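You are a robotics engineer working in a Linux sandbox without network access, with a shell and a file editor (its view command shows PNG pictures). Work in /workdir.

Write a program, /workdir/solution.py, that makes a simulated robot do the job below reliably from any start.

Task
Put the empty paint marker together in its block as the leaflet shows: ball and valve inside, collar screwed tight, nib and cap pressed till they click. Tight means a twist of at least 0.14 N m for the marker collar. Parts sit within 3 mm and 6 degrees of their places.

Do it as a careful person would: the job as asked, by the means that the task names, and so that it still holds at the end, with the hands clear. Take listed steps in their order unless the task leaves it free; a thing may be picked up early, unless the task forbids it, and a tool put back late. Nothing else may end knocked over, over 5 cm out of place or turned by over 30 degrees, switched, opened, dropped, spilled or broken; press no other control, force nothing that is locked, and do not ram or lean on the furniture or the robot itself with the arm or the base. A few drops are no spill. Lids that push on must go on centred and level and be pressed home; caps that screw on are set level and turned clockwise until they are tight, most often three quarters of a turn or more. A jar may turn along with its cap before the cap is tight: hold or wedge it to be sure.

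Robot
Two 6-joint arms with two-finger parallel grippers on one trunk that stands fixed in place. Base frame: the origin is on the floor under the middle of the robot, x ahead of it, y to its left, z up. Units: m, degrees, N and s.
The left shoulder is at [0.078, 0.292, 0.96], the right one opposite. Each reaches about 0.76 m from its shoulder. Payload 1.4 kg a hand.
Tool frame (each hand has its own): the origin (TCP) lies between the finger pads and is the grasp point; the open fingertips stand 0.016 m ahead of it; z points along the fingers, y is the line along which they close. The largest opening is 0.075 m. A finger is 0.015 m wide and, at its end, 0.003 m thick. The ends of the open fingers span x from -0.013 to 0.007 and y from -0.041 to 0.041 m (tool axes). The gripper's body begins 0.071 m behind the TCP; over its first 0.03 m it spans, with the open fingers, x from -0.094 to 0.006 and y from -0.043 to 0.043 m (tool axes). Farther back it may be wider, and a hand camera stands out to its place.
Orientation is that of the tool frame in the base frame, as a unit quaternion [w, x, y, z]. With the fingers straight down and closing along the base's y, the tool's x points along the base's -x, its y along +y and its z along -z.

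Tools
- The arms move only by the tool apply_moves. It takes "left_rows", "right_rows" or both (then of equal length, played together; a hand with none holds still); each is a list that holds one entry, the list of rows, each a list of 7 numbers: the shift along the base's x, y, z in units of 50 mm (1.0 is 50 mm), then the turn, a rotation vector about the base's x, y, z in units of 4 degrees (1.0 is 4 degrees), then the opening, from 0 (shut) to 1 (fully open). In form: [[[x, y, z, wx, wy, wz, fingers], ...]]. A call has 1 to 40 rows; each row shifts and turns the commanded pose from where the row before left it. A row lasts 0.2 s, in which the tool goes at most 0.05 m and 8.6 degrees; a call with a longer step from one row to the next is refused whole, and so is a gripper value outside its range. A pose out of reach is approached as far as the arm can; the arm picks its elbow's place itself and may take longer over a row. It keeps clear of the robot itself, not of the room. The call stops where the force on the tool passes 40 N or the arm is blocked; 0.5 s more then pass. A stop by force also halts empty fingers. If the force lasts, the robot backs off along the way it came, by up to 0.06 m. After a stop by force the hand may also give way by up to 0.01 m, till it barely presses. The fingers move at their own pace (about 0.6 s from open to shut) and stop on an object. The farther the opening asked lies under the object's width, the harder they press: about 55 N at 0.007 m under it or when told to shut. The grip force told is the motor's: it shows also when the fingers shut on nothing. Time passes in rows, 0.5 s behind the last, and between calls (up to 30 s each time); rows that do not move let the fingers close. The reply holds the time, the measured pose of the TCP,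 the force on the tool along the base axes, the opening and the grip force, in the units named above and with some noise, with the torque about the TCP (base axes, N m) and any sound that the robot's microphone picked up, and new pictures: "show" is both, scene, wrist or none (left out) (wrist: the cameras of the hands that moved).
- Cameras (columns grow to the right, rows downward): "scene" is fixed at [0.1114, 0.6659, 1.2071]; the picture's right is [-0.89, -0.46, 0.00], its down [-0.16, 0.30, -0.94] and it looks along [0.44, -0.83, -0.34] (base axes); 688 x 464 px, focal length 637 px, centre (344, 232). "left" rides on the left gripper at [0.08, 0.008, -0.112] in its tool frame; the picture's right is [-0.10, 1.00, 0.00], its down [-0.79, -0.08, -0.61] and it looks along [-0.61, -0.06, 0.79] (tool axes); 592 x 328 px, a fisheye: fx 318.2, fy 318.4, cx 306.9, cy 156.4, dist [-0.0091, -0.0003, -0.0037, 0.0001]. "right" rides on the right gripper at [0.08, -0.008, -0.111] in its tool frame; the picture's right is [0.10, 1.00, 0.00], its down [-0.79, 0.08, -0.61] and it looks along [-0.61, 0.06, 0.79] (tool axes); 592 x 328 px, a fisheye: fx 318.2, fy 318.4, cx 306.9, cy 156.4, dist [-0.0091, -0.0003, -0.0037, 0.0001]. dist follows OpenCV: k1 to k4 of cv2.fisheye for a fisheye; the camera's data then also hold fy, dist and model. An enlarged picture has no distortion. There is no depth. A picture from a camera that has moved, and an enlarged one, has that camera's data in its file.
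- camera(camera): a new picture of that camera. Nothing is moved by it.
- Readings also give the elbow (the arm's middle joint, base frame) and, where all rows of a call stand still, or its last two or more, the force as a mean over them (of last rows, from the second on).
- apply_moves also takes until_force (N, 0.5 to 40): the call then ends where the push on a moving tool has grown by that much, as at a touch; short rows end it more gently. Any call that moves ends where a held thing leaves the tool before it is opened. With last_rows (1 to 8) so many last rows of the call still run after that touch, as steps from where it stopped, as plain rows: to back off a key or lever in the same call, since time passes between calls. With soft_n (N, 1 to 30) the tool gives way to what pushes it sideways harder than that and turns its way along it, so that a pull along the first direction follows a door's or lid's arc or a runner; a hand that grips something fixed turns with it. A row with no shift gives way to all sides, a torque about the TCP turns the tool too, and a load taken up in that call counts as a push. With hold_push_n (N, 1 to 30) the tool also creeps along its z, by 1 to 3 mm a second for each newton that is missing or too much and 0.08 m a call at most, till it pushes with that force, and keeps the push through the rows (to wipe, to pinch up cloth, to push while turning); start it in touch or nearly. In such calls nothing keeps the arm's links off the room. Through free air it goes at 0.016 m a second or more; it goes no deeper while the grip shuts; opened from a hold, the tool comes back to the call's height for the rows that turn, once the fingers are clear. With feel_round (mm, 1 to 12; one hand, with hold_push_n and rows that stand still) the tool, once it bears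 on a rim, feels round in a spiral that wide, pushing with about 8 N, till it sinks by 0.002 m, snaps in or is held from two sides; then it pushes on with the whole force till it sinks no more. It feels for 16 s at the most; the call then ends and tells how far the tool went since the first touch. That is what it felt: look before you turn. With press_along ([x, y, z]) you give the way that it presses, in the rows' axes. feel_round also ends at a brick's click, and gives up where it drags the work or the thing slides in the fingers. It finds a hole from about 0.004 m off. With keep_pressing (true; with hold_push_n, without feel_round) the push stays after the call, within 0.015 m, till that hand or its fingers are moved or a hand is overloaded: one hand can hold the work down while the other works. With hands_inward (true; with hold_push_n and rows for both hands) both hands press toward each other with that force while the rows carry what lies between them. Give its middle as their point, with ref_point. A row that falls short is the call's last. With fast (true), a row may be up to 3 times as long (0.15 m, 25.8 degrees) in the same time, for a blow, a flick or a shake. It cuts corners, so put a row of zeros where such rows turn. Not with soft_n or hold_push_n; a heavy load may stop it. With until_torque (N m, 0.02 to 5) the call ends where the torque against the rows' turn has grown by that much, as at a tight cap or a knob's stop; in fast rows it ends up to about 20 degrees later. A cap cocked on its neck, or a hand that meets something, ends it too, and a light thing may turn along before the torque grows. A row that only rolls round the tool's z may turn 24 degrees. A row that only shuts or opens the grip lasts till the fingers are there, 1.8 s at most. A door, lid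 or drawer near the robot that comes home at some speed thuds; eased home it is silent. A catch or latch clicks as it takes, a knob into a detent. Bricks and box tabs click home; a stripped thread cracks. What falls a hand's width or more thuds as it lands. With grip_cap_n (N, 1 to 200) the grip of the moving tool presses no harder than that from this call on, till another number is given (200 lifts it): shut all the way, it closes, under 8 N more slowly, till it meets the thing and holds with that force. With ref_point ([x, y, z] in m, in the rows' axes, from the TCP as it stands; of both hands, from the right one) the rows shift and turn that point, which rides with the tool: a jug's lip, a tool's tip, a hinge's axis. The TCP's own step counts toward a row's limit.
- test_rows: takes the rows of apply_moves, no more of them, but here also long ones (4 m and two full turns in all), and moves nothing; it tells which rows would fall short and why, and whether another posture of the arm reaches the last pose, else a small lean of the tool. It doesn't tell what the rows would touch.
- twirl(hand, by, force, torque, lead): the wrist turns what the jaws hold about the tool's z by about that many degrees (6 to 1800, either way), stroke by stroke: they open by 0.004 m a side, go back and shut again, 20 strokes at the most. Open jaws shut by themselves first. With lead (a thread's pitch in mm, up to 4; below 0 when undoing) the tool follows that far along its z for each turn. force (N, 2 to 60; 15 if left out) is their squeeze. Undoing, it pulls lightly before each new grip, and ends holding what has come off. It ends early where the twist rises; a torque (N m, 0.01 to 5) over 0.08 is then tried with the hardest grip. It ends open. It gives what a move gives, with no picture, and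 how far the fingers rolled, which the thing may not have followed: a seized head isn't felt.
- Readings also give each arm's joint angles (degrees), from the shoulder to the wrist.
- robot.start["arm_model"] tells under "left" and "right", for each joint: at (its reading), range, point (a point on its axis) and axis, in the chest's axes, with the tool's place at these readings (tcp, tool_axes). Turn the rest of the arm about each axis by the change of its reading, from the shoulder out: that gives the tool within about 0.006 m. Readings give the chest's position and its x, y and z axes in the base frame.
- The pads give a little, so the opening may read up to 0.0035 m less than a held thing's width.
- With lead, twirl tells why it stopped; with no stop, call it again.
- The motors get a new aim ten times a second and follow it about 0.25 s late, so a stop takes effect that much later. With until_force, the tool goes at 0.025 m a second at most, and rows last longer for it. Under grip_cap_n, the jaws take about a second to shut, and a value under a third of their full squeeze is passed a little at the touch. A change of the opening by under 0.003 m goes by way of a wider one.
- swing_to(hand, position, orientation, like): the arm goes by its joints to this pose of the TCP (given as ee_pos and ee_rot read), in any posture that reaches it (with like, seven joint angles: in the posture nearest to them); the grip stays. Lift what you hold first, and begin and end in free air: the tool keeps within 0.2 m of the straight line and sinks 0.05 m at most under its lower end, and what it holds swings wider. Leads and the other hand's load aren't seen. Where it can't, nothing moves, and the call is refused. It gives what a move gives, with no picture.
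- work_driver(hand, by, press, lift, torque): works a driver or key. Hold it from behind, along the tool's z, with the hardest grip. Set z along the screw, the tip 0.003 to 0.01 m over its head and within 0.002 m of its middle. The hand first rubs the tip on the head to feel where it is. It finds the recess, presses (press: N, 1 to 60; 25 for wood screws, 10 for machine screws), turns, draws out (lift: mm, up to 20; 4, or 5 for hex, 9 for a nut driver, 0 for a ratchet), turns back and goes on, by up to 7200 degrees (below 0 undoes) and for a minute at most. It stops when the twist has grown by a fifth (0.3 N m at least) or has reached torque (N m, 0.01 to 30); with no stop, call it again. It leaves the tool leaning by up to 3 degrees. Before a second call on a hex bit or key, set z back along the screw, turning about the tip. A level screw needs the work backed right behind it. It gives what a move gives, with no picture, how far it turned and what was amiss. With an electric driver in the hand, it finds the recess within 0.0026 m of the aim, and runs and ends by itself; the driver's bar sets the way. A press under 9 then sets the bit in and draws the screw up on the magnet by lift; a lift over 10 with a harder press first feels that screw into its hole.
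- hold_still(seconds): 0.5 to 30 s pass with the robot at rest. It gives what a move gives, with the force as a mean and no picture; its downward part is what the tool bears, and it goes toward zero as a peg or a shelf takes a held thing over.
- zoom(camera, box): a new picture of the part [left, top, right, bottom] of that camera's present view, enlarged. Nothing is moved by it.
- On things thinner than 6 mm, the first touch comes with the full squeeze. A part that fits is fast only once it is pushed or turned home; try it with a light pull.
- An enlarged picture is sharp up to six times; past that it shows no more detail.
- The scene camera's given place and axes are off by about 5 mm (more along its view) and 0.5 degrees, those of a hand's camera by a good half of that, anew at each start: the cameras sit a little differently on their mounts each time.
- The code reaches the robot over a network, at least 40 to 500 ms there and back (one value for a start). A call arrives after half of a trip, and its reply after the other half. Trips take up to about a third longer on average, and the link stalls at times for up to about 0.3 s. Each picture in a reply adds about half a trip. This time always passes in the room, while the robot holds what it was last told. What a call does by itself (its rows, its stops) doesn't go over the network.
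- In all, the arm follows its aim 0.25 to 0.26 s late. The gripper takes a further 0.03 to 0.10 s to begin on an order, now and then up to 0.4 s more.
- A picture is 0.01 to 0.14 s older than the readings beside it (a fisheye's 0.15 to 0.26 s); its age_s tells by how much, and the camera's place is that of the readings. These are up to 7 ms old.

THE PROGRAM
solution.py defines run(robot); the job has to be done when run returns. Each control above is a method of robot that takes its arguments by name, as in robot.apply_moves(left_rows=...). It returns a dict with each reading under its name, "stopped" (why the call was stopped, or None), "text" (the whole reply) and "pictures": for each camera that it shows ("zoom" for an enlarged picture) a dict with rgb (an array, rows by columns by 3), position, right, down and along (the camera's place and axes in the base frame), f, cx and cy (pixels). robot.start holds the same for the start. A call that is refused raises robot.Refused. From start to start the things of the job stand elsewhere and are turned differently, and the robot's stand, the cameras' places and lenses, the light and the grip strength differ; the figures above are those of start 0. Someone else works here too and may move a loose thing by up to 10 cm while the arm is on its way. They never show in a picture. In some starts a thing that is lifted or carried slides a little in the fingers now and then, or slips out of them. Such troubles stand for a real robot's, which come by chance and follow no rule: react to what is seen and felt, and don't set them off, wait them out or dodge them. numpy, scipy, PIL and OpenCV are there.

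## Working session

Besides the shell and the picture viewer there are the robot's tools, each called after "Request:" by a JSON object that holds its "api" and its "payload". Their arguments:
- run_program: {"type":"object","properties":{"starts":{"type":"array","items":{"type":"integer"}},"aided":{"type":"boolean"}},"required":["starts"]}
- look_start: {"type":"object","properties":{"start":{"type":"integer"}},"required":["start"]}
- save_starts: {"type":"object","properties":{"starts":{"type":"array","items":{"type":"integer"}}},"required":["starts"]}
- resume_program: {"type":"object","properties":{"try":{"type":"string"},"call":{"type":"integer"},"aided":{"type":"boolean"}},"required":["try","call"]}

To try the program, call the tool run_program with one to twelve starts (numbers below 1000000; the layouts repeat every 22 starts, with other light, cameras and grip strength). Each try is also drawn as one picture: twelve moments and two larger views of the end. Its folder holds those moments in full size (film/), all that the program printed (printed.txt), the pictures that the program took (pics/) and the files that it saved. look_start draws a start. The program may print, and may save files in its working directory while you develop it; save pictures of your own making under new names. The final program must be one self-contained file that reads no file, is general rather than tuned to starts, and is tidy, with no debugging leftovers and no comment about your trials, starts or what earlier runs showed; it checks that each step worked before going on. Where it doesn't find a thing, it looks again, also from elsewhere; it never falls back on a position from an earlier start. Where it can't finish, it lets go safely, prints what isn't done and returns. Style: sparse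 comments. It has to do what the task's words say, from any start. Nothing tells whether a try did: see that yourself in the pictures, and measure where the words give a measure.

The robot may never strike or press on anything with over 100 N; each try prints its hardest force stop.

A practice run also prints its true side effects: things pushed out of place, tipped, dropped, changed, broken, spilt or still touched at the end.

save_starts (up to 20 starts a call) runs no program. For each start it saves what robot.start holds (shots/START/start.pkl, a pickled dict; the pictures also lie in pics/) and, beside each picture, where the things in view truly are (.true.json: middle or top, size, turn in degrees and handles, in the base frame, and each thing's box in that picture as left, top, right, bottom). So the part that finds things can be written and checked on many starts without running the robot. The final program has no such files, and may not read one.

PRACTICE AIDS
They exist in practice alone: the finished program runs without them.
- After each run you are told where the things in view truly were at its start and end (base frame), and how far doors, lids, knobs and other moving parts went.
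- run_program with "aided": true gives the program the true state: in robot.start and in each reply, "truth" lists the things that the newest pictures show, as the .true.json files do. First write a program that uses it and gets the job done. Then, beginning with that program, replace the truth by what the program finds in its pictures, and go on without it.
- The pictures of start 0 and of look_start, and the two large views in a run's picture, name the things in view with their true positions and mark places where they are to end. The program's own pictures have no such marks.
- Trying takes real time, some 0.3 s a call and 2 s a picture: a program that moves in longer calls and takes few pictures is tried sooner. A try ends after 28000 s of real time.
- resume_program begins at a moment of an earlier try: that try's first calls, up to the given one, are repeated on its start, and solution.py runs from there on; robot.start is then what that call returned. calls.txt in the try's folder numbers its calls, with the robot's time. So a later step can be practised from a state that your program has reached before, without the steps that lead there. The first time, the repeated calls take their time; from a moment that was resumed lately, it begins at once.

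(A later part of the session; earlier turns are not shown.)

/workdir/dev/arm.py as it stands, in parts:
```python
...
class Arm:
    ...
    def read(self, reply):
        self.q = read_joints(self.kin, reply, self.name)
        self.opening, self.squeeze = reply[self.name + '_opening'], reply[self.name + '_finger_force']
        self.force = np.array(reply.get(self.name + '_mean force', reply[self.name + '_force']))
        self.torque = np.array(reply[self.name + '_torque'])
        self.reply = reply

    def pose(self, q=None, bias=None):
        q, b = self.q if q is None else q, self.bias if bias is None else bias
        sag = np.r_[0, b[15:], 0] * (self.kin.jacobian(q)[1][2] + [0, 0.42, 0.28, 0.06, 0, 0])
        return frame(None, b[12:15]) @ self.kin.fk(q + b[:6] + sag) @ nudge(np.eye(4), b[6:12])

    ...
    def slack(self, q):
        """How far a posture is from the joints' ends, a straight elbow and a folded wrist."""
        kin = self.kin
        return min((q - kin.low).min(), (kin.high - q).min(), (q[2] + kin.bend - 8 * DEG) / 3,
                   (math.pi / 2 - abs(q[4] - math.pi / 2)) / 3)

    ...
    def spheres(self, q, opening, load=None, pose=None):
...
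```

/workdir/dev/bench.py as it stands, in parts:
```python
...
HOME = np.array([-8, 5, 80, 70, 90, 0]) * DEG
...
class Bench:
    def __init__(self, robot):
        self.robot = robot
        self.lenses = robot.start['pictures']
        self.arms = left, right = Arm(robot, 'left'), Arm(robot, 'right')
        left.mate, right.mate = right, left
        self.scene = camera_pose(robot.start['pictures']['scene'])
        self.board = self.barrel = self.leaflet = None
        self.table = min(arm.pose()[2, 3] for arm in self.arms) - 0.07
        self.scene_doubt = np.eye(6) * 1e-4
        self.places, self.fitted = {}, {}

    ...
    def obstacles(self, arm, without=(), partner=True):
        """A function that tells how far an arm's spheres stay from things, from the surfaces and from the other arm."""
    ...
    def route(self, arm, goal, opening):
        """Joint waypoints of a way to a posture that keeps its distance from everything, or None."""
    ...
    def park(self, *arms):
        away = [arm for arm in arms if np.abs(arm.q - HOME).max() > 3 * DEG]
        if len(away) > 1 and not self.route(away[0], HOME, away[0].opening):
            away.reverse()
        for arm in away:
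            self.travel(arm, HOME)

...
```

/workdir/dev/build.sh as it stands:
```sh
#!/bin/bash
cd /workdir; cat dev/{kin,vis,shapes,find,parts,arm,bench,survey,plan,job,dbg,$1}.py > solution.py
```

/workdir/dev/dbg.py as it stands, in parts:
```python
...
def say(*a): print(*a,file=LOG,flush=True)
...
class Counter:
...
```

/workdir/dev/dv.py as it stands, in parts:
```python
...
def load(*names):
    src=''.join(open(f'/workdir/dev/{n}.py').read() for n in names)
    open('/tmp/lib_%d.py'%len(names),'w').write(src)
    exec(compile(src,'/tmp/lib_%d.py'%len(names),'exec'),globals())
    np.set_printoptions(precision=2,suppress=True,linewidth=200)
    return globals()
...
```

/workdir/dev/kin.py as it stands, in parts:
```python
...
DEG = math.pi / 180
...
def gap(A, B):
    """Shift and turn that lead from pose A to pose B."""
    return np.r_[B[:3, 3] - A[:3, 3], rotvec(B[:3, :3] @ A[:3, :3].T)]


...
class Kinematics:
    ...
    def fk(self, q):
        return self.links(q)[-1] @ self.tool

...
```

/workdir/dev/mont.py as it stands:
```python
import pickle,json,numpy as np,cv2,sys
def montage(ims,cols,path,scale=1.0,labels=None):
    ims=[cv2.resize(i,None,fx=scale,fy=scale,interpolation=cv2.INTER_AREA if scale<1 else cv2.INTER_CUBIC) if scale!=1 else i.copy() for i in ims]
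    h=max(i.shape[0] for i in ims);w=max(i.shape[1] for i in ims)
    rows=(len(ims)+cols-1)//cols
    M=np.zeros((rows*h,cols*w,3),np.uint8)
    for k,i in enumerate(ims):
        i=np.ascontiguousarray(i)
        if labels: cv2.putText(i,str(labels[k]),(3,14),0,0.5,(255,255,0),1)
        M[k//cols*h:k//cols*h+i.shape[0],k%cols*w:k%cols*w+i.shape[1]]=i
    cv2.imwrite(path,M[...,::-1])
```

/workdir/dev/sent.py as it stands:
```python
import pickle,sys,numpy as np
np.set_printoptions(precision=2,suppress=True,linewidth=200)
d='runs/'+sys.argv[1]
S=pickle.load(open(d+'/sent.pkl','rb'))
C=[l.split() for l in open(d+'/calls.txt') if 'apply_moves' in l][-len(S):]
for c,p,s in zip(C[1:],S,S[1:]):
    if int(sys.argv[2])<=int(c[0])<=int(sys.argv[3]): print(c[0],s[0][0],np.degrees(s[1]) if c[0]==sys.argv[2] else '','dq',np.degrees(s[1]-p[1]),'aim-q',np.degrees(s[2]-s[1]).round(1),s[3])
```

```bash
cd /workdir && python dev/sent.py 031_start9 548 580; python dev/sent.py 031_start9 548 548;python dev/sent.py 031_start9 560 560; echo; python dev/sent.py 031_start9 636 655;  python dev/sent.py 031_start9 642 642; echo;  python dev/sent.py 031_start9 824 840; python dev/sent.py 031_start9 828 828
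```

```text
550 r  dq [-0.19 -0.09  5.82 -9.45 -0.4   0.6 ] aim-q [ 0.2 -0.4  0.5 -0.8  0.5 -0. ] [-0.7 -0.7 -0.3]
551 r  dq [ 0.12  0.96  1.46 -3.98  0.08  0.41] aim-q [-0.1 -0.9  0.6 -0.5  0.1 -0.1] [ 1.1  0.4 -0.4]
552 r  dq [-0.04 -0.4  -0.01 -0.    0.01 -0.1 ] aim-q [ 0.  -0.1  0.4 -0.3  0.   0. ] [-0.1 -0.6  0.7]
553 r  dq [-0.68  3.18  2.95 -9.93 -1.32  0.  ] aim-q [0.2 0.4 1.1 1.  0.6 0.1] [-0.1 -0.2  3.1]
554 r  dq [-0.01  0.02 -0.04  0.04  0.03 -0.51] aim-q [0.  0.3 0.4 2.9 0.1 0.3] [-0.2 -0.2  1.1]
555 r  dq [ 0.07  0.03 -0.01  0.   -0.    0.21] aim-q [-0.1  0.4  0.4  3.1  0.2  0.2] [-2.5 -1.2  2. ]
556 r  dq [-0.01  0.36 -0.25 -0.13  0.01 -0.39] aim-q [-0.   0.1  0.6  3.4  0.1  0.2] [-2.6 -2.1  3.3]
557 r  dq [-0.12  0.11 -0.27  0.31 -0.1   0.07] aim-q [ 0.1 -0.   0.6  3.7  0.2  0.2] [-2.6 -2.   1.8]
558 r  dq [ 0.04 -0.07 -0.18  0.41  0.06  0.52] aim-q [-0.  -0.1  0.5  4.   0.1  0.1] [-1.9 -1.2  1.8]
559 r  dq [-0.04 -0.52 -0.04  0.98 -0.01  0.27] aim-q [ 0.  -0.   0.4  3.5  0.2 -0.1] [-1.6 -0.7  1.2]
560 r  dq [-0.05 -0.   -0.38  0.7  -0.08  0.01] aim-q [ 0.  -0.1  0.7  3.   0.2 -0. ] [-1.1 -0.1  1.4]
561 r  dq [-0.01 -0.03 -0.27  0.53 -0.    0.01] aim-q [ 0.  -0.1  0.6  3.2  0.2  0.1] [-1.7 -0.4  2. ]
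562 r  dq [-0.05 -0.02 -0.24  0.5   0.    0.1 ] aim-q [ 0.  -0.1  0.6  3.2  0.1  0.1] [-0.8 -0.9  1. ]
563 r  dq [-0.05  0.   -0.06  0.12 -0.4  -0.52] aim-q [ 0.  -0.1  0.4  3.6  0.3  0.3] [-0.8  0.3  0.7]
564 r  dq [ 0.09 -0.   -0.2   0.39  0.03  0.04] aim-q [-0.1 -0.1  0.5  3.3  0.1  0.1] [-0.7 -1.   1.5]
565 r  dq [ 0.06 -0.   -0.34  0.7   0.04 -0.02] aim-q [-0.1 -0.1  0.7  3.   0.2  0. ] [-0.7 -0.5  1.4]
566 r  dq [ 0.14 -0.    0.01 -0.01  0.34 -0.01] aim-q [-0.2 -0.1  0.3  3.7  0.   0. ] [ 0.5 -0.7  1.4]
567 r  dq [-0.09  0.   -0.06  0.12 -0.11 -0.  ] aim-q [ 0.1 -0.1  0.4  3.6  0.5  0. ] [-1.  -1.   2.1]
568 r  dq [-0.07 -0.01 -0.14  0.26 -0.01 -0.39] aim-q [ 0.1 -0.1  0.5  3.4  0.2  0.1] [-0.4 -0.7  1.9]
569 r  dq [-0.13  0.01 -0.1   0.21 -0.1   0.6 ] aim-q [ 0.1 -0.1  0.4  3.5  0.2 -0.1] [-1.4  0.   0.5]
570 r  dq [-0.02 -0.   -0.07  0.12  0.01  0.29] aim-q [ 0.  -0.1  0.4  3.6  0.1  0.1] [-0.9 -0.6  1.1]
571 r  dq [ 0.02  0.29  1.89 -4.12  0.09  0.21] aim-q [-0.  -0.   1.   2.3  0.1  0. ] [-0.3 -0.1  1.8]
572 r  dq [ 0.1   0.01 -0.13  0.2   0.02  0.09] aim-q [-0.1 -0.1  0.5  3.8  0.1  0.1] [-1.6 -0.1  1. ]
573 r  dq [ 0.09  0.05 -0.32  0.58 -0.   -0.61] aim-q [-0.1 -0.2  0.7  3.4  0.2  0.1] [-1.  -0.1  1.4]
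574 r  dq [ 0.02 -0.68 -0.03  1.42 -0.02 -0.42] aim-q [-0.   0.3  0.4  2.8  0.2  0. ] [-0.9 -1.8  1.2]
575 r  dq [-0.21  0.55 -0.41 -0.28  0.02  0.43] aim-q [ 0.2 -0.1  0.8  3.1  0.3  0. ] [-1.7 -0.2  2. ]
576 r  dq [-0.05 -0.02 -0.19  0.38 -0.41 -0.01] aim-q [ 0.  -0.1  0.5  3.5  0.3  0. ] [ 0.1 -1.3  0.9]
577 r  dq [-0.   -0.01 -0.24  0.5  -0.01 -0.01] aim-q [-0.  -0.1  0.6  3.4  0.2  0. ] [0.1 0.3 1.6]
578 r  dq [-0.02 -0.01 -0.01 -0.    0.01  0.02] aim-q [ 0.  -0.1  0.6  3.4  0.2 -0. ] [-0.9  -0.04  1.38]
579 r  dq [ 0.01 -4.63 -3.7   8.89  0.02 -0.1 ] aim-q [-0.  -0.4 -0.1  0.3  0.1  0.1] [-1.   0.2  0. ]
580 l  dq [-37.45  12.96 -62.76  99.5    5.3   -0.59] aim-q [-0.1  0.1 -0.  -0.1 -0.2  0. ] [-1.5 -0.6 -1. ]
560 r [ 29.69  -3.82 147.59 -40.21  85.4    0.98] dq [-0.05 -0.   -0.38  0.7  -0.08  0.01] aim-q [ 0.  -0.1  0.7  3.   0.2 -0. ] [-1.1 -0.1  1.4]

637 r  dq [ 0.57  0.01 -0.04  0.03  0.16 -0.18] aim-q [ 13.7  30.4  -8.3 -17.3   6.1  57.7] [-2.1 -0.7  0.1]
640 r  dq [ 0.32  0.08 -0.04  0.29  0.09  0.02] aim-q [ 13.2  33.2  -7.3 -21.6   6.2  57.3] [-1.9 -0.7 -0.4]
641 r  dq [-0.04 -0.19 -0.08  1.61 -0.1  -0.  ] aim-q [ 13.2  33.4  -7.2 -23.2   6.3  57.3] [-0.1 -0.6 -1.7]
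642 r  dq [-0.05  0.   -0.01  0.49  0.02 -0.04] aim-q [ 14.4  21.1   5.5 -31.6  -1.   51.9] [ 0.4  0.2 -1.8]
643 r  dq [-0.12 -0.    0.53  0.11 -0.13  0.02] aim-q [ 14.4  21.2   5.1 -31.8  -1.2  51.9] [-0.3 -0.1 -1.9]
644 r  dq [ 0.04  0.03  0.05  0.02 -0.43 -0.01] aim-q [ 14.3  21.3   5.  -32.   -1.2  51.8] [-1.1 -0.5 -1. ]
645 r  dq [ 0.07 -0.03 -0.15  0.09 -0.14  0.  ] aim-q [ 14.2  21.2   5.2 -32.2  -1.2  51.8] [ 0.2  0.  -2.3]
646 r  dq [-0.19 -0.02  0.24 -0.03 -0.03 -0.02] aim-q [ 14.4  21.1   5.  -32.1  -1.1  51.8] [ 0.2 -1.  -1.4]
647 r  dq [ 0.07 -0.2  -0.45  0.31 -0.18 -0.17] aim-q [ 14.3  20.8   5.1 -31.6  -1.   52. ] [-0.9 -0.5 -1.7]
648 r  dq [-0.12  0.03 -0.6   0.53  0.   -0.01] aim-q [ 14.5  20.5   5.8 -32.1  -0.9  52. ] [-0.2 -0.2 -1. ]
649 r  dq [ 0.12 -0.21  0.4   0.1   0.07  0.01] aim-q [ 14.3  20.5   5.5 -31.9  -0.9  52. ] [-0.4  0.2 -1.8]
650 r  dq [ 0.01 -0.07 -0.01 -0.   -0.01 -0.  ] aim-q [ 14.3  20.7   5.5 -32.1  -1.   52. ] [-0.3  0.  -1.1]
651 r  dq [-0.    0.07 -0.02 -0.01 -0.06  0.  ] aim-q [ 14.3  20.6   5.5 -32.1  -0.9  52. ] [-0.9 -1.4 -1.1]
652 r  dq [-0.01 -0.02  0.1  -0.01 -0.05 -0.01] aim-q [ 14.3  20.6   5.4 -32.   -0.9  52. ] [-0.3  0.  -1.4]
653 r  dq [-0.   -0.07 -0.29 -0.01 -0.01 -0.01] aim-q [ 14.3  20.7   5.7 -32.1  -1.   52. ] [-1.1  0.2 -0.9]
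654 r  dq [ 0.09 -0.02  0.52  0.04  0.02  0.01] aim-q [ 14.3  20.6   5.3 -32.   -0.8  52. ] [-0.3  0.2 -1.1]
655 r  dq [-0.1  -0.01 -0.24 -0.01 -0.08 -0.01] aim-q [ 14.3  20.8   5.4 -32.2  -1.   52. ] [-0.9  0.4 -2. ]
642 r [  17.     -4.49  143.89   58.38   94.84 -117.42] dq [-0.05  0.   -0.01  0.49  0.02 -0.04] aim-q [ 14.4  21.1   5.5 -31.6  -1.   51.9] [ 0.4  0.2 -1.8]

826 r  dq [-0.41  0.07  6.03 -6.12 -0.26  0.11] aim-q [ 0.  -1.1  2.5 -2.   0.1  0.3] [0.9 1.1 0.1]
827 r  dq [-0.03  0.05 -0.34  0.96 -0.1  -0.01] aim-q [ 0.  -0.5  1.5 -1.6  0.1  0.2] [-3.3 -2.  -1.7]
828 r  dq [-0.05 -0.03 -0.09 -0.03 -0.04  0.21] aim-q [ 0.  -0.4  1.6 -1.6  0.1  0.3] [-3.3 -1.1 -0.6]
829 r  dq [ 0.06  0.03 -0.1   0.07 -0.17 -0.3 ] aim-q [-0.1 -0.5  1.8 -1.7  0.1  0.4] [ 0.2 -0.1  0.5]
830 r  dq [-0.03 -0.01  0.07 -0.13  0.59  0.07] aim-q [ 0.  -0.4  1.6 -1.5 -0.3  0.3] [-1.  -0.3 -1.1]
831 r  dq [-0.07 -0.01  0.    0.01 -0.5  -0.  ] aim-q [ 0.  -0.4  1.6 -1.6  0.1  0.2] [-1.5 -1.5 -0.9]
832 r  dq [-0.06  0.84 -1.38  1.4   0.02 -0.08] aim-q [ 0.  -1.3  1.8 -2.   0.1  0.3] [-2.  -0.2 -1.3]
833 r  dq [ 0.05 -0.   -0.6   0.1  -0.01  0.01] aim-q [-0.1 -0.4  1.  -0.7  0.1  0.2] [-2.6 -1.6 -1.9]
834 r  dq [ 0.01  0.09 -0.1   0.31 -0.2  -0.01] aim-q [-0.  -0.5  1.8 -1.4  0.1  0.2] [-2.1 -0.7 -1.8]
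835 r  dq [-0.06 -0.01  0.   -0.02 -0.01  0.02] aim-q [ 0.  -0.4  1.6 -1.2  0.1  0.2] [-3.4 -2.5 -1.2]
836 r  dq [ 0.05  0.   -0.    0.03 -0.17 -0.02] aim-q [-0.1 -0.4  1.6 -1.3  0.2  0.2] [-3.7 -2.2 -1.9]
837 r  dq [ 0.02 -0.   -0.02  0.05  0.61  0.09] aim-q [-0.  -0.4  1.7 -1.3 -0.4  0.1] [-2.4 -1.6 -0.8]
838 r  dq [ 0.1   0.01 -0.07  0.05 -0.21  0.01] aim-q [-0.1 -0.4  1.7 -1.4 -0.1  0.2] [-2.8 -1.8 -1.5]
839 r  dq [-0.06  0.02 -0.01 -0.01  0.01 -0.2 ] aim-q [ 0.  -0.5  1.7 -1.4  0.1  0.3] [-3.1 -1.5  0.2]
840 r  dq [-0.01  0.01  0.   -0.01 -0.01  0.39] aim-q [-0.  -0.4  1.7 -1.3  0.1  0.3] [-2.8 -1.8 -1.2]
828 r [31.53 31.56 77.11 56.74 89.47 -1.09] dq [-0.05 -0.03 -0.09 -0.03 -0.04  0.21] aim-q [ 0.  -0.4  1.6 -1.6  0.1  0.3] [-3.3 -1.1 -0.6]
```

```bash
cd /workdir && sed -n '628,640p' runs/031_start9/calls.txt | cut -c1-260; for c in 629 630 631 632 633 634; do python dev/sent.py 031_start9 $c $c; done;  python dev/sent.py 031_start9 662 672; for c in 665 666 667 668 669; do python dev/sent.py 031_start9 $c $c; done; ls runs/031_start9 | grep -v '^f[0-9]' | head -30; ls runs/031_start9/film
```

```text
628 1151.2 s apply_moves
629 1151.5 s zoom
630 1151.9 s zoom
631 1155.7 s apply_moves
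632 1156.0 s zoom
633 1156.6 s zoom
634 1163.6 s apply_moves
635 1163.9 s zoom
636 1164.3 s zoom
637 1165.6 s apply_moves
638 1165.9 s zoom
639 1166.5 s zoom
640 1167.9 s apply_moves
631 r [  7.76  -7.69 144.99  36.5   91.21  -4.46] dq [ 0.57 -1.09 -0.92  3.07  2.39 19.64] aim-q [  4.5  -7.1  -1.3  13.4  12.5 104. ] [-0.8 -0.4 -2.8]
634 r [  16.2    -4.4   144.05   55.97   94.67 -117.22] dq [   8.44    3.3    -0.94   19.47    3.46 -112.75] aim-q [ 15.   23.  -12.9  -5.5   5.6  57.8] [-2.4 -1.3 -0.5]
662 r [  16.86   -5.42  143.45   59.68   93.92 -117.58] dq [ 0.14  0.01 -0.21  0.09  0.09  0.04] aim-q [ 14.5  20.8   6.3 -32.3  -0.7  52.1] [-0.3 -0.2 -3. ]
663 r  dq [ 0.01  0.03  0.43  0.    0.02 -0.02] aim-q [ 14.5  20.7   5.8 -32.2  -0.6  52.1] [-0.5 -1.6 -1.3]
664 r  dq [ 0.03  0.01 -0.08  0.   -0.04 -0.03] aim-q [ 14.4  20.9   5.8 -32.3  -0.8  52.1] [-0.1 -0.7 -2.3]
665 r  dq [-0.12 -0.02 -0.31  0.01 -0.01  0.03] aim-q [ 14.5  20.9   6.1 -32.3  -0.8  52.1] [-1.6 -0.4 -0.8]
666 r  dq [ 0.01  0.01 -0.22 -0.   -0.   -0.02] aim-q [-0.   0.3  0.3 -0.4  0.   0.1] [-1.  -0.1 -0.7]
667 r  dq [ 0.01 -0.02 -0.02 -0.01  0.01  0.01] aim-q [-0.   0.3  0.3 -0.4 -0.   0.1] [-0.97 -0.34 -1.26]
668 r  dq [  2.68  -4.6  -12.85  16.4   -1.07   2.59] aim-q [-0.1  0.7  1.3 -0.9  0.2 -0.1] [0.  0.6 1.3]
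669 r  dq [-27.16  17.53 -53.38  -4.77  -2.77 115.04] aim-q [-0.4 -2.1  3.1 -1.8 -0.   0.1] [-0.5  0.4 -1. ]
665 r [  16.78   -5.4   143.49   59.7    93.89 -117.6 ] dq [-0.12 -0.02 -0.31  0.01 -0.01  0.03] aim-q [ 14.5  20.9   6.1 -32.3  -0.8  52.1] [-1.6 -0.4 -0.8]
666 r [  16.8    -5.4   143.27   59.69   93.89 -117.61] dq [ 0.01  0.01 -0.22 -0.   -0.   -0.02] aim-q [-0.   0.3  0.3 -0.4  0.   0.1] [-1.  -0.1 -0.7]
667 r [  16.81   -5.41  143.25   59.68   93.9  -117.61] dq [ 0.01 -0.02 -0.02 -0.01  0.01  0.01] aim-q [-0.   0.3  0.3 -0.4 -0.   0.1] [-0.97 -0.34 -1.26]
668 r [  19.49  -10.01  130.4    76.08   92.83 -115.01] dq [  2.68  -4.6  -12.85  16.4   -1.07   2.59] aim-q [-0.1  0.7  1.3 -0.9  0.2 -0.1] [0.  0.6 1.3]
669 r [-7.67  7.51 77.02 71.31 90.06  0.02] dq [-27.16  17.53 -53.38  -4.77  -2.77 115.04] aim-q [-0.4 -2.1  3.1 -1.8 -0.   0.1] [-0.5  0.4 -1. ]
calls.txt
ck_0put1.pkl
ck_1put1.pkl
ck_2put1.pkl
ck_2scr1.pkl
ck_3pre1.pkl
ck_3put1.pkl
ck_4pre1.pkl
ck_4pre2.pkl
ck_4pre3.pkl
ck_4pre4.pkl
ck_4put1.pkl
ck_4put2.pkl
ck_4put3.pkl
film
film.png
log.txt
pics
printed.txt
sent.pkl
solution.py
00_0s.png
01_42s.png
02_81s.png
03_156s.png
04_251s.png
05_393s.png
06_573s.png
07_788s.png
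08_976s.png
09_1206s.png
10_1410s.png
11_1689s.png
```

```bash
cd /workdir && cat dev/shapes.py
```

```text
BOARD = (Shape().box((-200, -65, -18), (200, 65, 0), False).oblong(0, 0, 0, 400, 130)
         .box((-26, -26, 0), (26, 26, 36), False).oblong(0, 0, 36, 51.9, 51.9)
         .box((-100, -32, 0), (-70, -8, 12), False).oblong(-85, -20, 12, 29.9, 23.9).oblong(-85, -20, 12, 16.3, 11.3)
         .box((-174, 1, 0), (-146, 29, 8), False).oblong(-160, 15, 8, 27.9, 27.9).ring(7.7, 8, -160, 15)
         .solid(np.vstack([circle(8, z, 12, 85, -20) for z in (0, 1.4)])).ring(8.15, 1.4, 85, -20))
for _x, _y in itertools.product((-26, 26), repeat=2):
    BOARD.path((_x, _y, 2), (_x, _y, 35))
RING = Shape().solid(np.vstack([circle(8.5, z, 12, 85, -20) for z in (0, 1.4)]))
AROUND = Shape().box((-320, -190, -19), (320, 190, -18), False)
BARREL = (Shape().lathe((13, 36), (13, 46), (13, 81.9), (13, 89), rings=(1, 2))
          .lathe((9.6, 89), (9.6, 104), rings=(1,)))
STAND = (Shape().box((-60, -425, 800), (175, 425, 870), False)
         .solid(np.vstack([circle(35, z, 8, -20) for z in (870, 1500)])))
FINGER = ((16, -6, 2), (-9, -29, 6.5), (-36, -57, 18), (-51, -97, 24), (-68, -97, 24))


@functools.lru_cache(maxsize=None)
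def hand_shape(opening):
    """The hand in its tool frame, at an opening in mm."""
    shape = Shape().box((-94, -43, -86), (6, 43, -66), False)
    shape.solid(np.vstack([circle(30, z, 10, -44) for z in (-86, -200)]))
    for side in (-1, 1):
        for levels in zip(FINGER, FINGER[1:]):
            shape.solid([(x, side * (opening / 2 + y), z)
                         for z, heel, thick in levels for x in (6, heel) for y in (0, thick)])
    return shape


def finger_edges(opening):
    """The fingers' outline as the hand's own camera sees it, at an opening in mm."""
    shape = Shape()
    edges = (((6, 2.94, 14), (5.8, 6.76, -7)), ((6.2, 7.45, -12), (6, 20.5, -43)), ((-9, -0.4, 12), (-42.7, 1.5, -26)),
             ((4, 0, 16), (-4, 0, 16)))
    for side, edge in itertools.product((-1, 1), edges[:4 if opening > 20 else 2]):
        shape.path(*[(x, side * (opening / 2 + y), z) for x, y, z in edge])
    return shape


def leaflet_shape():
    """The stand in the frame of its printed face, with the sheet's edges and rules."""
    foot = np.array([(x, y, z) for x in (-210, 210) for y, z in ((-3, -5.2), (148.5, 257.2), (154, 255), (196, -5.2))])
    shape = Shape().solid(foot @ LEAN[:3, :3]).oblong(0, 148.5, 0, 420, 297).ring(45, 0, *DISC[:2] / MM)
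    for x in (-101, 0, 101):
        shape.path((x, 9, 0), (x, 268, 0))
    return shape.path((-202, 138, 0), (202, 138, 0))


LEAN = frame(rot([60 * DEG, 0, 0]), (0, 0, 0.0052))
DISC = np.array([0.152, 0.064, 0.0])
LEAFLET = leaflet_shape()
BEADS = unit([p for p in itertools.product((-1, 0, 1), repeat=3) if np.abs(p).sum() in (1, 3)]) * 1.1


class Part:
    """A loose part: origin in its foot, z up as it sits in the marker. Figures in mm and degrees.

    waist: where it is pinched; lean: its tilt when it lies; entry, seat: the height of its foot on its base as it
    enters and when home; depth: how far it is let down before the fingers open; rest: how high it may then stand.
    """

    def __init__(self, name, shape, waist, lean, entry, seat, depth, rest, leeway, hover=12, base=None):
        self.name, self.shape, self.base, self.lean = name, shape, base, lean * DEG
        self.length = shape.points[:, 2].max()
        self.middle = self.length / 2 * UP
        self.waist, self.entry, self.seat, self.hover = waist * MM, entry * MM, seat * MM, hover * MM
        self.depth, self.rest, self.leeway = depth * MM, rest * MM, leeway * MM


BALL = Part('ball', Shape().sphere(5.5), waist=5.5, lean=0, entry=106.5, seat=2, depth=0, rest=0, leeway=2)
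VALVE = Part('valve', Shape().lathe((4.8, 0), (7.1, 4), (7.1, 22), rings=(0, 1)).lathe((9.6, 22), (9.6, 24))
             .lathe((6, 24), (6, 33), rings=(1,)).lathe((3.5, 33), (3.5, 34.5)),
             waist=23, lean=82, entry=104, seat=82, depth=12, rest=2, leeway=1.2)
COLLAR = Part('collar', Shape().lathe((13.1, 0), (13.5, 1), (13.5, 19), (13, 20.1), rings=(0, 2, 3)).ring(10.4, 0)
              .lathe((11.3, 20.1), (10.87, 45)),
              waist=33, lean=95, entry=106, seat=91, depth=8, rest=9.5, leeway=1.2)
NIB = Part('nib', Shape().solid([(i * x, j * y, z) for x, y, z in ((6, 3.5, 0), (7.5, 5, 1.5), (7.5, 5, 31), (7.5, 3.6, 34))
                                 for i in (-1, 1) for j in (-1, 1)], creases=True),
           waist=29.5, lean=90, entry=45, seat=29.2, depth=11, rest=8, leeway=0.8, base=COLLAR)
CAP = Part('cap', Shape().lathe((13.8, 0), (13.72, 45.5), (12.6, 48)).ring(11.8, 0),
           waist=33, lean=90, entry=45, seat=20, depth=20, rest=8, leeway=0.8, hover=28, base=COLLAR)
PARTS = BALL, VALVE, COLLAR, NIB, CAP
SLOT = Shape().oblong(0, 0, 45, 15.8, 10.8)
```

View /workdir/runs/031_start9/film/09_1206s.png

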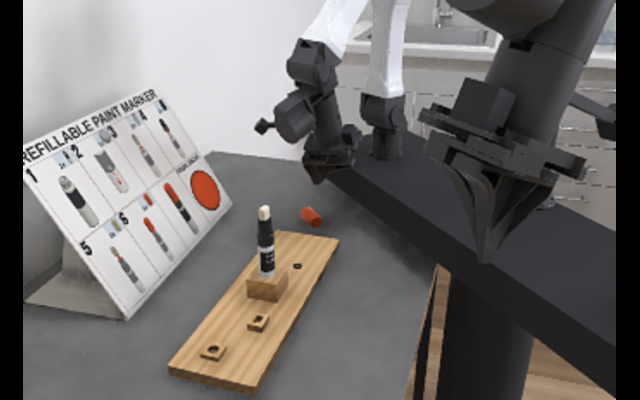

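```bash
cd /workdir && cat > dev/e16.py <<'EOF'
def stand_gap(arm,q):
    s=arm.spheres(q,0.04); p,r=s[:,:3],s[:,3]
    lo,hi=np.array([-.06,-.425,.8]),np.array([.175,.425,.87])
    d=np.linalg.norm(np.maximum(np.maximum(lo-p,p-hi),0),axis=1)-r
    return d.min(),d.argmin()
def rows_for(arm,qs):
    rows=[];C=arm.command
    for q in qs:
        T=arm.kin.fk(q); d=gap(C,T); rows.append([*map(float,d[:3]/.05),*map(float,d[3:]/(4*DEG)),0.5]); C=T
    return rows
def run(robot):
    b=Bench(robot); b.park(*b.arms); arm=b.arms[1]
    for q in ([29.69,-3.82,147.9,-37.2,85.4,.98],[12.3,-14.8,143.7,49.9,103.7,99.5],[31.2,18.6,131.1,50.5,100.3,-59.4]):
        q=np.radians(q)
        t=time.time()
        r=robot.test_rows(right_rows=[rows_for(arm,np.linspace(arm.q,q,9)[1:])])
        say(stand_gap(arm,q),time.time()-t,{k:v for k,v in r.items() if k!='pictures'})
    rng=np.random.default_rng(0); out=[]
    t=time.time()
    while len(out)<900 and time.time()-t<900:
        q=np.radians(rng.uniform([-75,-40,90,-60,50,-120],[75,40,160,90,130,120]))
        if arm.slack(q)<3*DEG: continue
        T=arm.kin.fk(q)
        g,i=stand_gap(arm,q)
        if T[2,2]>-.2 or T[2,3]<.745 or not 0<g<.075 or T[1,3]>0.02: continue
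        r=robot.test_rows(right_rows=[rows_for(arm,np.linspace(arm.q,q,6)[1:])])
        out.append((q,g,i,{k:v for k,v in r.items() if k!='pictures'}))
    pickle.dump(out,open('self.pkl','wb'))
    say(len(out))
EOF
dev/build.sh e16
```

```text
(no output)
```

Request:
{"api": "run_program", "payload": {"starts": [9]}}

```text
start 9: the program crashed; ended at 0 s after 0 calls; force stops 0; side effects: none; picture: runs/032_start9/film.png
truly, at the start (base frame, m): mixing ball middle [0.575, -0.012, 0.763], turned -111.0 degrees; marker valve middle [0.485, -0.148, 0.748], turned -161.0 degrees; marker collar middle [0.426, 0.084, 0.753], turned -126.0 degrees; felt nib middle [0.355, -0.02, 0.757], turned 90.0 degrees; jumbo marker cap middle [0.231, -0.113, 0.754], turned 40.0 degrees; empty marker barrel middle [0.424, -0.085, 0.81], turned -135.0 degrees; marker filling board middle [0.424, -0.085, 0.767], turned -135.0 degrees; paint marker leaflet middle [0.572, -0.354, 0.873], turned -132.0 degrees
truly, at the end (base frame, m): mixing ball middle [0.575, -0.012, 0.763], turned -111.0 degrees; marker valve middle [0.485, -0.148, 0.748], turned -161.0 degrees; marker collar middle [0.426, 0.084, 0.753], turned -126.0 degrees; felt nib middle [0.355, -0.02, 0.757], turned 90.0 degrees; jumbo marker cap middle [0.231, -0.113, 0.754], turned 40.0 degrees; empty marker barrel middle [0.424, -0.085, 0.81], turned -135.0 degrees; marker filling board middle [0.424, -0.085, 0.767], turned -135.0 degrees; paint marker leaflet middle [0.572, -0.354, 0.873], turned -132.0 degrees
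Traceback (most recent call last):
  File "solution.py", line 2137, in run
    b=Bench(robot); b.park(*b.arms); arm=b.arms[1]
                    ~~~~~~^^^^^^^^^
  File "solution.py", line 1114, in park
    self.travel(arm, HOME)
    ~~~~~~~~~~~^^^^^^^^^^^
  File "solution.py", line 1092, in travel
    raise Trouble(f'no clear way for the {arm.name} arm')
<run_path>.Trouble: no clear way for the right arm
```

```bash
cd /workdir && cat runs/032_start9/log.txt | cut -c1-1500
```

```text
(no output)
```

```bash
cd /workdir && cat dev/t15.py | head -40; cat dev/dv.py | head -40; cat dev/par.sh; ls shots | wc -l
```

```text
exec(open('/workdir/dev/t5.py').read())
Arm.shunned=[]
dv.trace=lambda k,*a: 0
def desc(g): return f"{g.arm.name[0]}{math.degrees(math.atan2(-g.hold[2,0],-g.hold[2,2])):4.0f}" if g else '-----'
for s in (range(int(sys.argv[1]),22,2) if len(sys.argv)<3 else list(map(int,sys.argv[2:]))[int(sys.argv[1])::2]):
    b=restore(f'/tmp/w/ck_L{s}.pkl',None); P=Planner(b); line=[]; t=time.time()
    for p in PARTS:
        T=b.places[p]; on=P.deliverable(p,T); c,g=P.choose(p,T,on)
        if c>4: line.append(f"{p.name[:3]}{'L' if T[2,2]<.5 else ' '} {c:4.1f} "+desc(g))
        if c>7:
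            d=P.detour(p,T,on)
            if not d: line.append(f'NO DETOUR {len(on)}')
            else:
                c,g=P.choose(p,d[1],on); line.append(f'[{desc(d[0])} w{d[0].width*1000:.0f} g{d[0].gape*1000:.0f} to {d[1][:3,3]} {c:.1f} {desc(g)}]')
        b.places.pop(p); b.fitted[p]=level(0,0,p.seat+(.091 if p.base else 0),s*.7)
    print(f'{s:2}',' '.join(line),int(time.time()-t))
import sys,glob,pickle,json,time,os
sys.path.insert(0,'/workdir/dev')
from mont import montage
def load(*names):
    src=''.join(open(f'/workdir/dev/{n}.py').read() for n in names)
    open('/tmp/lib_%d.py'%len(names),'w').write(src)
    exec(compile(src,'/tmp/lib_%d.py'%len(names),'exec'),globals())
    np.set_printoptions(precision=2,suppress=True,linewidth=200)
    return globals()
def campose(p): 
    u,_,vt=np.linalg.svd(np.array([p['right'],p['down'],p['along']]).T)
    return frame(u@vt,p['position'])
def loadpic(path):
    p=json.load(open(path[:-4]+'.json')); p['rgb']=cv2.imread(path)[...,::-1].copy(); return p
def draw(view,bodies,step=5.0,k=1,gamma=1,col=(0,255,0)):
    im=np.ascontiguousarray(view.rgb.copy())
    if gamma!=1: im=(255*(im/255.)**gamma).astype(np.uint8)
    if k!=1: im=cv2.resize(im,None,fx=k,fy=k,interpolation=cv2.INTER_CUBIC)
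    for s,T in bodies:
        for u in view.outline(s,T,bodies,step)[1]:
            u=np.round((u+.5)*k-.5).astype(int); im[u[1],u[0]]=col
    return im
def mkview(d):
    sc=[]
    for sd,T,g in d['screens']:
        s=Shape(); s.__dict__.update(sd); sc.append((s,T,g))
    v=View(d,d['pose'],sc); v.tag=d['tag']; v.d=d
    return v
#!/bin/bash
export OMP_NUM_THREADS=1 OPENBLAS_NUM_THREADS=1
f=$1; shift
python $f 0 "$@" > /tmp/o0 2>&1 & python $f 1 "$@" >/tmp/o1 2>&1; wait; cat /tmp/o0 /tmp/o1
40
```

```bash
cd /workdir && cat dev/t5.py; cat > dev/t18.py <<'EOF'
exec(open('/workdir/dev/t5.py').read())
dv.trace=lambda k,*a: 0
class R: pass
for s in range(22):
    r=R(); r.start=pickle.load(open(f'shots/{s}/start.pkl','rb'))
    b=Bench(r); line=[]
    for arm in b.arms:
        c=b.obstacles(arm)
        line+=[arm.pose()[:3,3],c(arm.spheres(arm.q,.075))*1000,c(arm.spheres(HOME,.075))*1000,bool(b.route(arm,HOME,.075))]
    print(s,round(b.table,3),*line)
print(arm.pose(HOME))
EOF
python dev/t18.py
```

```text
import sys,os;sys.path.insert(0,'/workdir/dev'); os.makedirs('/tmp/w',exist_ok=True); os.chdir('/tmp/w')
import dv;globals().update(dv.load(*os.environ.get('LIB','kin vis shapes find parts arm bench survey plan job dbg').split()))
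dv.say=print
def survey(s):
    b,views,seen=restore(glob.glob(f'/workdir/runs/02[45]_start{s}/ck_survey.pkl')[0],None)
    for v in views: v.soft=cv2.GaussianBlur(v.rgb.astype(np.float32),(0,0),0.8)
    B=(seen.get('board') or seen['barrel'])[0]; W=b.board@inv(level(*B['centre'][:2],.758,B['yaw']*DEG)); tr={}
    for p in PARTS:
        if p.name in seen:
            t=seen[p.name][-1]; tr[p]=dict(c=apply(W,t['centre']),tilt=t['tilt'],yaw=t['yaw']*DEG+bearing(W[:,0]),moved=t['centre']!=seen[p.name][0]['centre'])
    return b,views,tr
def close(s):
    b,out,seen=restore(glob.glob(f'/workdir/runs/026_start{s}/ck_close.pkl')[0],None)
    for v in sum(out.values(),[]): v.soft=cv2.GaussianBlur(v.rgb.astype(np.float32),(0,0),0.8); v.tints=tints(v,b.board,b.bodies([BOARD,*PARTS]))
    B=(seen.get('board') or seen['barrel'])[0]; W=b.board@inv(level(*B['centre'][:2],.758,B['yaw']*DEG)); tr={}
    for p in PARTS:
        if p.name in seen:
            t=seen[p.name][-1]; tr[p]=dict(c=apply(W,t['centre']),tilt=t['tilt'],yaw=t['yaw']*DEG+bearing(W[:,0]),raw=t)
    return b,out,trTraceback (most recent call last):
  File "/workdir/dev/t18.py", line 5, in <module>
    r=R(); r.start=pickle.load(open(f'shots/{s}/start.pkl','rb'))
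                               ~~~~^^^^^^^^^^^^^^^^^^^^^^^^^^^^^
FileNotFoundError: [Errno 2] No such file or directory: 'shots/0/start.pkl'
```

```bash
cd /workdir && sed -i "s#f'shots/#f'/workdir/shots/#" dev/t18.py && python dev/t18.py
```

```text
0 0.945 [0.28 0.19 1.02] [40.   33.61 40.  ] [40.  33.4 40. ] False [ 0.26 -0.08  1.02] [40.   31.78 40.  ] [40.  33.4 40. ] False
1 0.945 [0.29 0.16 1.02] [40.   32.91 40.  ] [40.   33.44 40.  ] False [ 0.3  -0.14  1.02] [40.   31.84 40.  ] [40.   33.45 40.  ] False
2 0.942 [0.26 0.47 1.01] [40.   36.78 40.  ] [40.   36.79 40.  ] False [ 0.29 -0.16  1.02] [40.   36.13 40.  ] [40.   36.78 40.  ] False
3 0.943 [0.29 0.16 1.02] [40.   35.39 40.  ] [40.   35.85 40.  ] False [ 0.27 -0.44  1.01] [40.   35.76 40.  ] [40.   35.85 40.  ] False
4 0.946 [0.32 0.23 1.02] [40.   32.25 40.  ] [40.   32.79 40.  ] True [ 0.27 -0.05  1.02] [40.   29.33 40.  ] [40.   32.81 40.  ] False
5 0.945 [0.27 0.06 1.02] [40.   30.94 40.  ] [40.   33.41 40.  ] False [ 0.3  -0.25  1.02] [40.   33.47 40.  ] [40.   33.43 40.  ] True
6 0.946 [0.25 0.11 1.02] [40.   32.57 21.21] [40.   32.87 40.  ] False [ 0.26 -0.09  1.02] [40.   31.77 21.21] [40.   32.88 40.  ] False
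7 0.942 [0.28 0.44 1.01] [40.   36.34 40.  ] [40.   36.49 40.  ] False [ 0.24 -0.49  1.02] [40.  36.5 40. ] [40.   36.49 40.  ] False
8 0.943 [0.28 0.18 1.01] [40.   35.93 40.  ] [40.   35.88 40.  ] False [ 0.27 -0.45  1.01] [40.  35.8 40. ] [40.   35.87 40.  ] False
9 0.946 [0.25 0.09 1.02] [40.   32.51 40.  ] [40.   33.18 40.  ] False [ 0.29 -0.17  1.02] [40.   32.96 40.  ] [40.  33.2 40. ] False
10 0.946 [0.26 0.07 1.02] [40.   30.89 40.  ] [40.   33.12 40.  ] False [ 0.29 -0.17  1.02] [40.   32.86 40.  ] [40.   33.12 40.  ] False
11 0.814 [0.29 0.27 1.01] [40. 60. 40.] [40. 60. 40.] True [ 0.4  -0.3   0.88] [40.   53.48 40.  ] [40. 60. 40.] True
12 0.946 [0.27 0.07 1.02] [40.   30.31 40.  ] [40.   32.49 40.  ] False [ 0.29 -0.16  1.02] [40.   32.04 40.  ] [40.   32.48 40.  ] False
13 0.946 [0.29 0.16 1.02] [40.   32.67 40.  ] [40.   33.24 40.  ] False [ 0.27 -0.05  1.02] [40.   29.62 40.  ] [40.   33.23 40.  ] False
14 0.945 [0.28 0.18 1.02] [40.   33.35 40.  ] [40.   33.33 40.  ] False [ 0.25 -0.11  1.02] [40.  33.1 40. ] [40.   33.33 40.  ] False
15 0.941 [0.27 0.45 1.01] [40.   37.39 40.  ] [40.   37.49 40.  ] False [ 0.28 -0.18  1.02] [40.   37.52 40.  ] [40.  37.5 40. ] False
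16 0.943 [0.26 0.47 1.01] [40.   35.34 40.  ] [40.   35.35 40.  ] False [ 0.25 -0.1   1.02] [40.   34.91 40.  ] [40.   35.36 40.  ] False
17 0.945 [0.26 0.09 1.02] [40.   32.44 40.  ] [40.   33.34 40.  ] False [ 0.27 -0.19  1.02] [40.   33.55 40.  ] [40.   33.33 40.  ] False
18 0.946 [0.3  0.14 1.02] [40.   31.91 40.  ] [40.   33.05 40.  ] False [ 0.25 -0.1   1.02] [40.   32.61 40.  ] [40.   33.05 40.  ] False
19 0.814 [0.32 0.24 1.02] [40. 60. 40.] [40. 60. 40.] True [ 0.4  -0.3   0.88] [40.   53.56 40.  ] [40. 60. 40.] True
20 0.943 [0.29 0.17 1.02] [40.   35.09 40.  ] [40.   35.37 40.  ] False [ 0.28 -0.44  1.01] [40.   35.25 40.  ] [40.   35.36 40.  ] False
21 0.942 [0.26 0.09 1.02] [40.   35.58 40.  ] [40.   36.39 40.  ] False [ 0.27 -0.46  1.01] [40.   36.35 40.  ] [40.   36.39 40.  ] False
[[-0.9   0.14  0.42  0.4 ]
 [ 0.13  0.99 -0.06 -0.35]
 [-0.42  0.   -0.91  1.07]
 [ 0.    0.    0.    1.  ]]
```

```bash
cd /workdir && sed -i 's/self.table = min(arm.pose()\[2, 3\] for arm in self.arms) - 0.07/self.table = min(arm.pose()[2, 3] for arm in self.arms) - 0.1/' dev/bench.py && python dev/t18.py | grep -c False; dev/build.sh e16
```

```text
0
```

Request:
{"api": "run_program", "payload": {"starts": [9], "aided": true}}

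```text
start 9: the program ran to its end; ended at 280 s after 905 calls; force stops 0; side effects: none; picture: runs/033_start9/film.png
truly, at the start (base frame, m): mixing ball middle [0.575, -0.012, 0.763], turned -111.0 degrees; marker valve middle [0.485, -0.148, 0.748], turned -161.0 degrees; marker collar middle [0.426, 0.084, 0.753], turned -126.0 degrees; felt nib middle [0.355, -0.02, 0.757], turned 90.0 degrees; jumbo marker cap middle [0.231, -0.113, 0.754], turned 40.0 degrees; empty marker barrel middle [0.424, -0.085, 0.81], turned -135.0 degrees; marker filling board middle [0.424, -0.085, 0.767], turned -135.0 degrees; paint marker leaflet middle [0.572, -0.354, 0.873], turned -132.0 degrees
truly, at the end (base frame, m): mixing ball middle [0.575, -0.012, 0.763], turned -111.0 degrees; marker valve middle [0.485, -0.148, 0.748], turned -161.0 degrees; marker collar middle [0.426, 0.084, 0.753], turned -126.0 degrees; felt nib middle [0.355, -0.02, 0.757], turned 90.0 degrees; jumbo marker cap middle [0.231, -0.113, 0.754], turned 40.0 degrees; paint marker leaflet middle [0.572, -0.354, 0.873], turned -132.0 degrees; empty marker barrel middle [0.424, -0.085, 0.81], turned -135.0 degrees; marker filling board middle [0.424, -0.085, 0.767], turned -135.0 degrees
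```

```bash
cd /workdir && cat runs/033_start9/log.txt | cut -c1-1500
```

```text
(np.float64(0.10750510661103904), np.int64(376)) 0.37580347061157227 {'stopped': None, 'text': 'every row is in reach', 'every row is in reach': '', 'truth': [{'name': 'mixing ball', 'centre': [0.575, -0.012, 0.763], 'size': [0.011, 0.011, 0.011], 'yaw': -111.0, 'tilt': 0, 'foot_top_z': [0.758, 0.769]}, {'name': 'marker valve', 'centre': [0.485, -0.148, 0.748], 'size': [0.019, 0.019, 0.034], 'yaw': -161.0, 'tilt': 82, 'foot_top_z': [0.735, 0.762]}, {'name': 'marker collar', 'centre': [0.426, 0.084, 0.753], 'size': [0.027, 0.027, 0.045], 'yaw': -126.0, 'tilt': 96, 'foot_top_z': [0.732, 0.773]}, {'name': 'felt nib', 'centre': [0.355, -0.02, 0.757], 'size': [0.015, 0.01, 0.034], 'yaw': 90.0, 'tilt': 0, 'foot_top_z': [0.74, 0.774]}, {'name': 'jumbo marker cap', 'centre': [0.231, -0.113, 0.754], 'size': [0.028, 0.028, 0.048], 'yaw': 40.0, 'tilt': 90, 'foot_top_z': [0.734, 0.773]}, {'name': 'paint marker leaflet', 'centre': [0.572, -0.354, 0.873], 'size': [0.42, 0.193, 0.265], 'yaw': -132.0, 'tilt': 0, 'foot_top_z': [0.74, 1.005]}, {'name': 'empty marker barrel', 'centre': [0.424, -0.085, 0.81], 'size': [0.026, 0.026, 0.104], 'yaw': -135.0, 'tilt': 0, 'foot_top_z': [0.758, 0.862]}, {'name': 'marker filling board', 'centre': [0.424, -0.085, 0.767], 'size': [0.4, 0.13, 0.054], 'yaw': -135.0, 'tilt': 0, 'foot_top_z': [0.74, 0.794]}]}
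(np.float64(0.0401475880508487), np.int64(139)) 0.17120695114135742 {'stopped': None, 'text': 'every row is in reach', 'every row is in reach': '', 'truth': [{'name': 'mixing ball', 'centre': [0.575, -0.012, 0.763], 'size': [0.011, 0.011, 0.011], 'yaw': -111.0, 'tilt': 0, 'foot_top_z': [0.758, 0.769]}, {'name': 'marker valve', 'centre': [0.485, -0.148, 0.748], 'size': [0.019, 0.019, 0.034], 'yaw': -161.0, 'tilt': 82, 'foot_top_z': [0.735, 0.762]}, {'name': 'marker collar', 'centre': [0.426, 0.084, 0.753], 'size': [0.027, 0.027, 0.045], 'yaw': -126.0, 'tilt': 96, 'foot_top_z': [0.732, 0.773]}, {'name': 'felt nib', 'centre': [0.355, -0.02, 0.757], 'size': [0.015, 0.01, 0.034], 'yaw': 90.0, 'tilt': 0, 'foot_top_z': [0.74, 0.774]}, {'name': 'jumbo marker cap', 'centre': [0.231, -0.113, 0.754], 'size': [0.028, 0.028, 0.048], 'yaw': 40.0, 'tilt': 90, 'foot_top_z': [0.734, 0.773]}, {'name': 'paint marker leaflet', 'centre': [0.572, -0.354, 0.873], 'size': [0.42, 0.193, 0.265], 'yaw': -132.0, 'tilt': 0, 'foot_top_z': [0.74, 1.005]}, {'name': 'empty marker barrel', 'centre': [0.424, -0.085, 0.81], 'size': [0.026, 0.026, 0.104], 'yaw': -135.0, 'tilt': 0, 'foot_top_z': [0.758, 0.862]}, {'name': 'marker filling board', 'centre': [0.424, -0.085, 0.767], 'size': [0.4, 0.13, 0.054], 'yaw': -135.0, 'tilt': 0, 'foot_top_z': [0.74, 0.794]}]}
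(np.float64(0.03243529073761453), np.int64(281)) 0.16011571884155273 {'stopped': None, 'text': 'every row is in reach', 'every row is in reach': '', 'truth': [{'name': 'mixing ball', 'centre': [0.575, -0.012, 0.763], 'size': [0.011, 0.011, 0.011], 'yaw': -111.0, 'tilt': 0, 'foot_top_z': [0.758, 0.769]}, {'name': 'marker valve', 'centre': [0.485, -0.148, 0.748], 'size': [0.019, 0.019, 0.034], 'yaw': -161.0, 'tilt': 82, 'foot_top_z': [0.735, 0.762]}, {'name': 'marker collar', 'centre': [0.426, 0.084, 0.753], 'size': [0.027, 0.027, 0.045], 'yaw': -126.0, 'tilt': 96, 'foot_top_z': [0.732, 0.773]}, {'name': 'felt nib', 'centre': [0.355, -0.02, 0.757], 'size': [0.015, 0.01, 0.034], 'yaw': 90.0, 'tilt': 0, 'foot_top_z': [0.74, 0.774]}, {'name': 'jumbo marker cap', 'centre': [0.231, -0.113, 0.754], 'size': [0.028, 0.028, 0.048], 'yaw': 40.0, 'tilt': 90, 'foot_top_z': [0.734, 0.773]}, {'name': 'paint marker leaflet', 'centre': [0.572, -0.354, 0.873], 'size': [0.42, 0.193, 0.265], 'yaw': -132.0, 'tilt': 0, 'foot_top_z': [0.74, 1.005]}, {'name': 'empty marker barrel', 'centre': [0.424, -0.085, 0.81], 'size': [0.026, 0.026, 0.104], 'yaw': -135.0, 'tilt': 0, 'foot_top_z': [0.758, 0.862]}, {'name': 'marker filling board', 'centre': [0.424, -0.085, 0.767], 'size': [0.4, 0.13, 0.054], 'yaw': -135.0, 'tilt': 0, 'foot_top_z': [0.74, 0.794]}]}
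900
```

```bash
cd /workdir && cat > dev/t19.py <<'EOF'
exec(open('/workdir/dev/t5.py').read())
import re
class R: pass
r=R(); r.start=pickle.load(open(f'/workdir/shots/9/start.pkl','rb'))
b=Bench(r); arm=b.arms[1]
print(np.degrees(arm.kin.low),np.degrees(arm.kin.high),arm.kin.point*1000)
D=pickle.load(open('/workdir/runs/033_start9/self.pkl','rb'))
C=collections.Counter(re.sub(r'[-\d.]+','#',d[3]['text']) for d in D)
for k,v in C.most_common(8): print(v,k[:400])
for d in [d for d in D if 'every' not in d[3]['text']][:6]: print(np.degrees(d[0]),d[1],d[2],d[3]['text'][:600])
EOF
python dev/t19.py
```

```text
[-148.  -88.    2.  -88.    2. -118.] [173. 118. 175.  88. 178. 118.] [[  60.  -300.   919.1]
 [  78.  -291.2  960. ]
 [ 106.7 -277.3 1222.1]
 [ 331.5 -168.  1256.2]
 [ 367.5 -150.6 1182.5]
 [ 332.3 -167.9 1146.9]]
778 every row is in reach
54 right hand would fall short: row # (row #: the arm would meet the robot's body; short by # m and # degrees; no clear posture reaches the last pose from here; it does with the tool turned by [#, #, #] degrees about the base axes)
38 right hand would fall short: row # (row #: the arm would meet the robot's body; short by # m and # degrees; no clear posture reaches the last pose from here)
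30 right hand would fall short: row #, # (row #: the arm would meet the robot's body; short by # m and # degrees; no clear posture reaches the last pose from here)
[-54.52 -14.99 140.11  75.17  77.34 -62.65] 0.006843177432476422 11 right hand would fall short: row 5 (row 5: the arm would meet the robot's body; short by 0.022 m and 3.0 degrees; no clear posture reaches the last pose from here)
[-52.62 -33.   141.6   69.06 121.23   2.42] 0.04587632447807821 13 right hand would fall short: row 5 (row 5: the arm would meet the robot's body; short by 0.038 m and 6.0 degrees; no clear posture reaches the last pose from here; it does with the tool turned by [14.0, -4.0, -5.0] degrees about the base axes)
[-61.05 -20.63 146.28  66.04  81.02  75.41] 0.002247093613893394 40 right hand would fall short: row 5 (row 5: the arm would meet the robot's body; short by 0.006 m and 3.0 degrees; no clear posture reaches the last pose from here; it does with the tool turned by [11.0, 10.0, 3.0] degrees about the base axes)
[ 55.58 -11.99 155.27  79.41 114.02 -24.93] 0.015917796838528786 279 right hand would fall short: row 4, 5 (row 4: the arm would meet the robot's body; short by 0.018 m and 6.0 degrees; no clear posture reaches the last pose from here)
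[-35.52 -28.78 157.83  70.95 119.94  -5.48] 0.0006371071832332875 25 right hand would fall short: row 4, 5 (row 4: the arm would meet the robot's body; short by 0.02 m and 3.0 degrees; no clear posture reaches the last pose from here)
[ 50.46   8.62 149.93  84.48  59.05 -42.06] 0.005817976845416517 279 right hand would fall short: row 4, 5 (row 4: the arm would meet the robot's body; short by 0.014 m and 3.0 degrees; no clear posture reaches the last pose from here)
```

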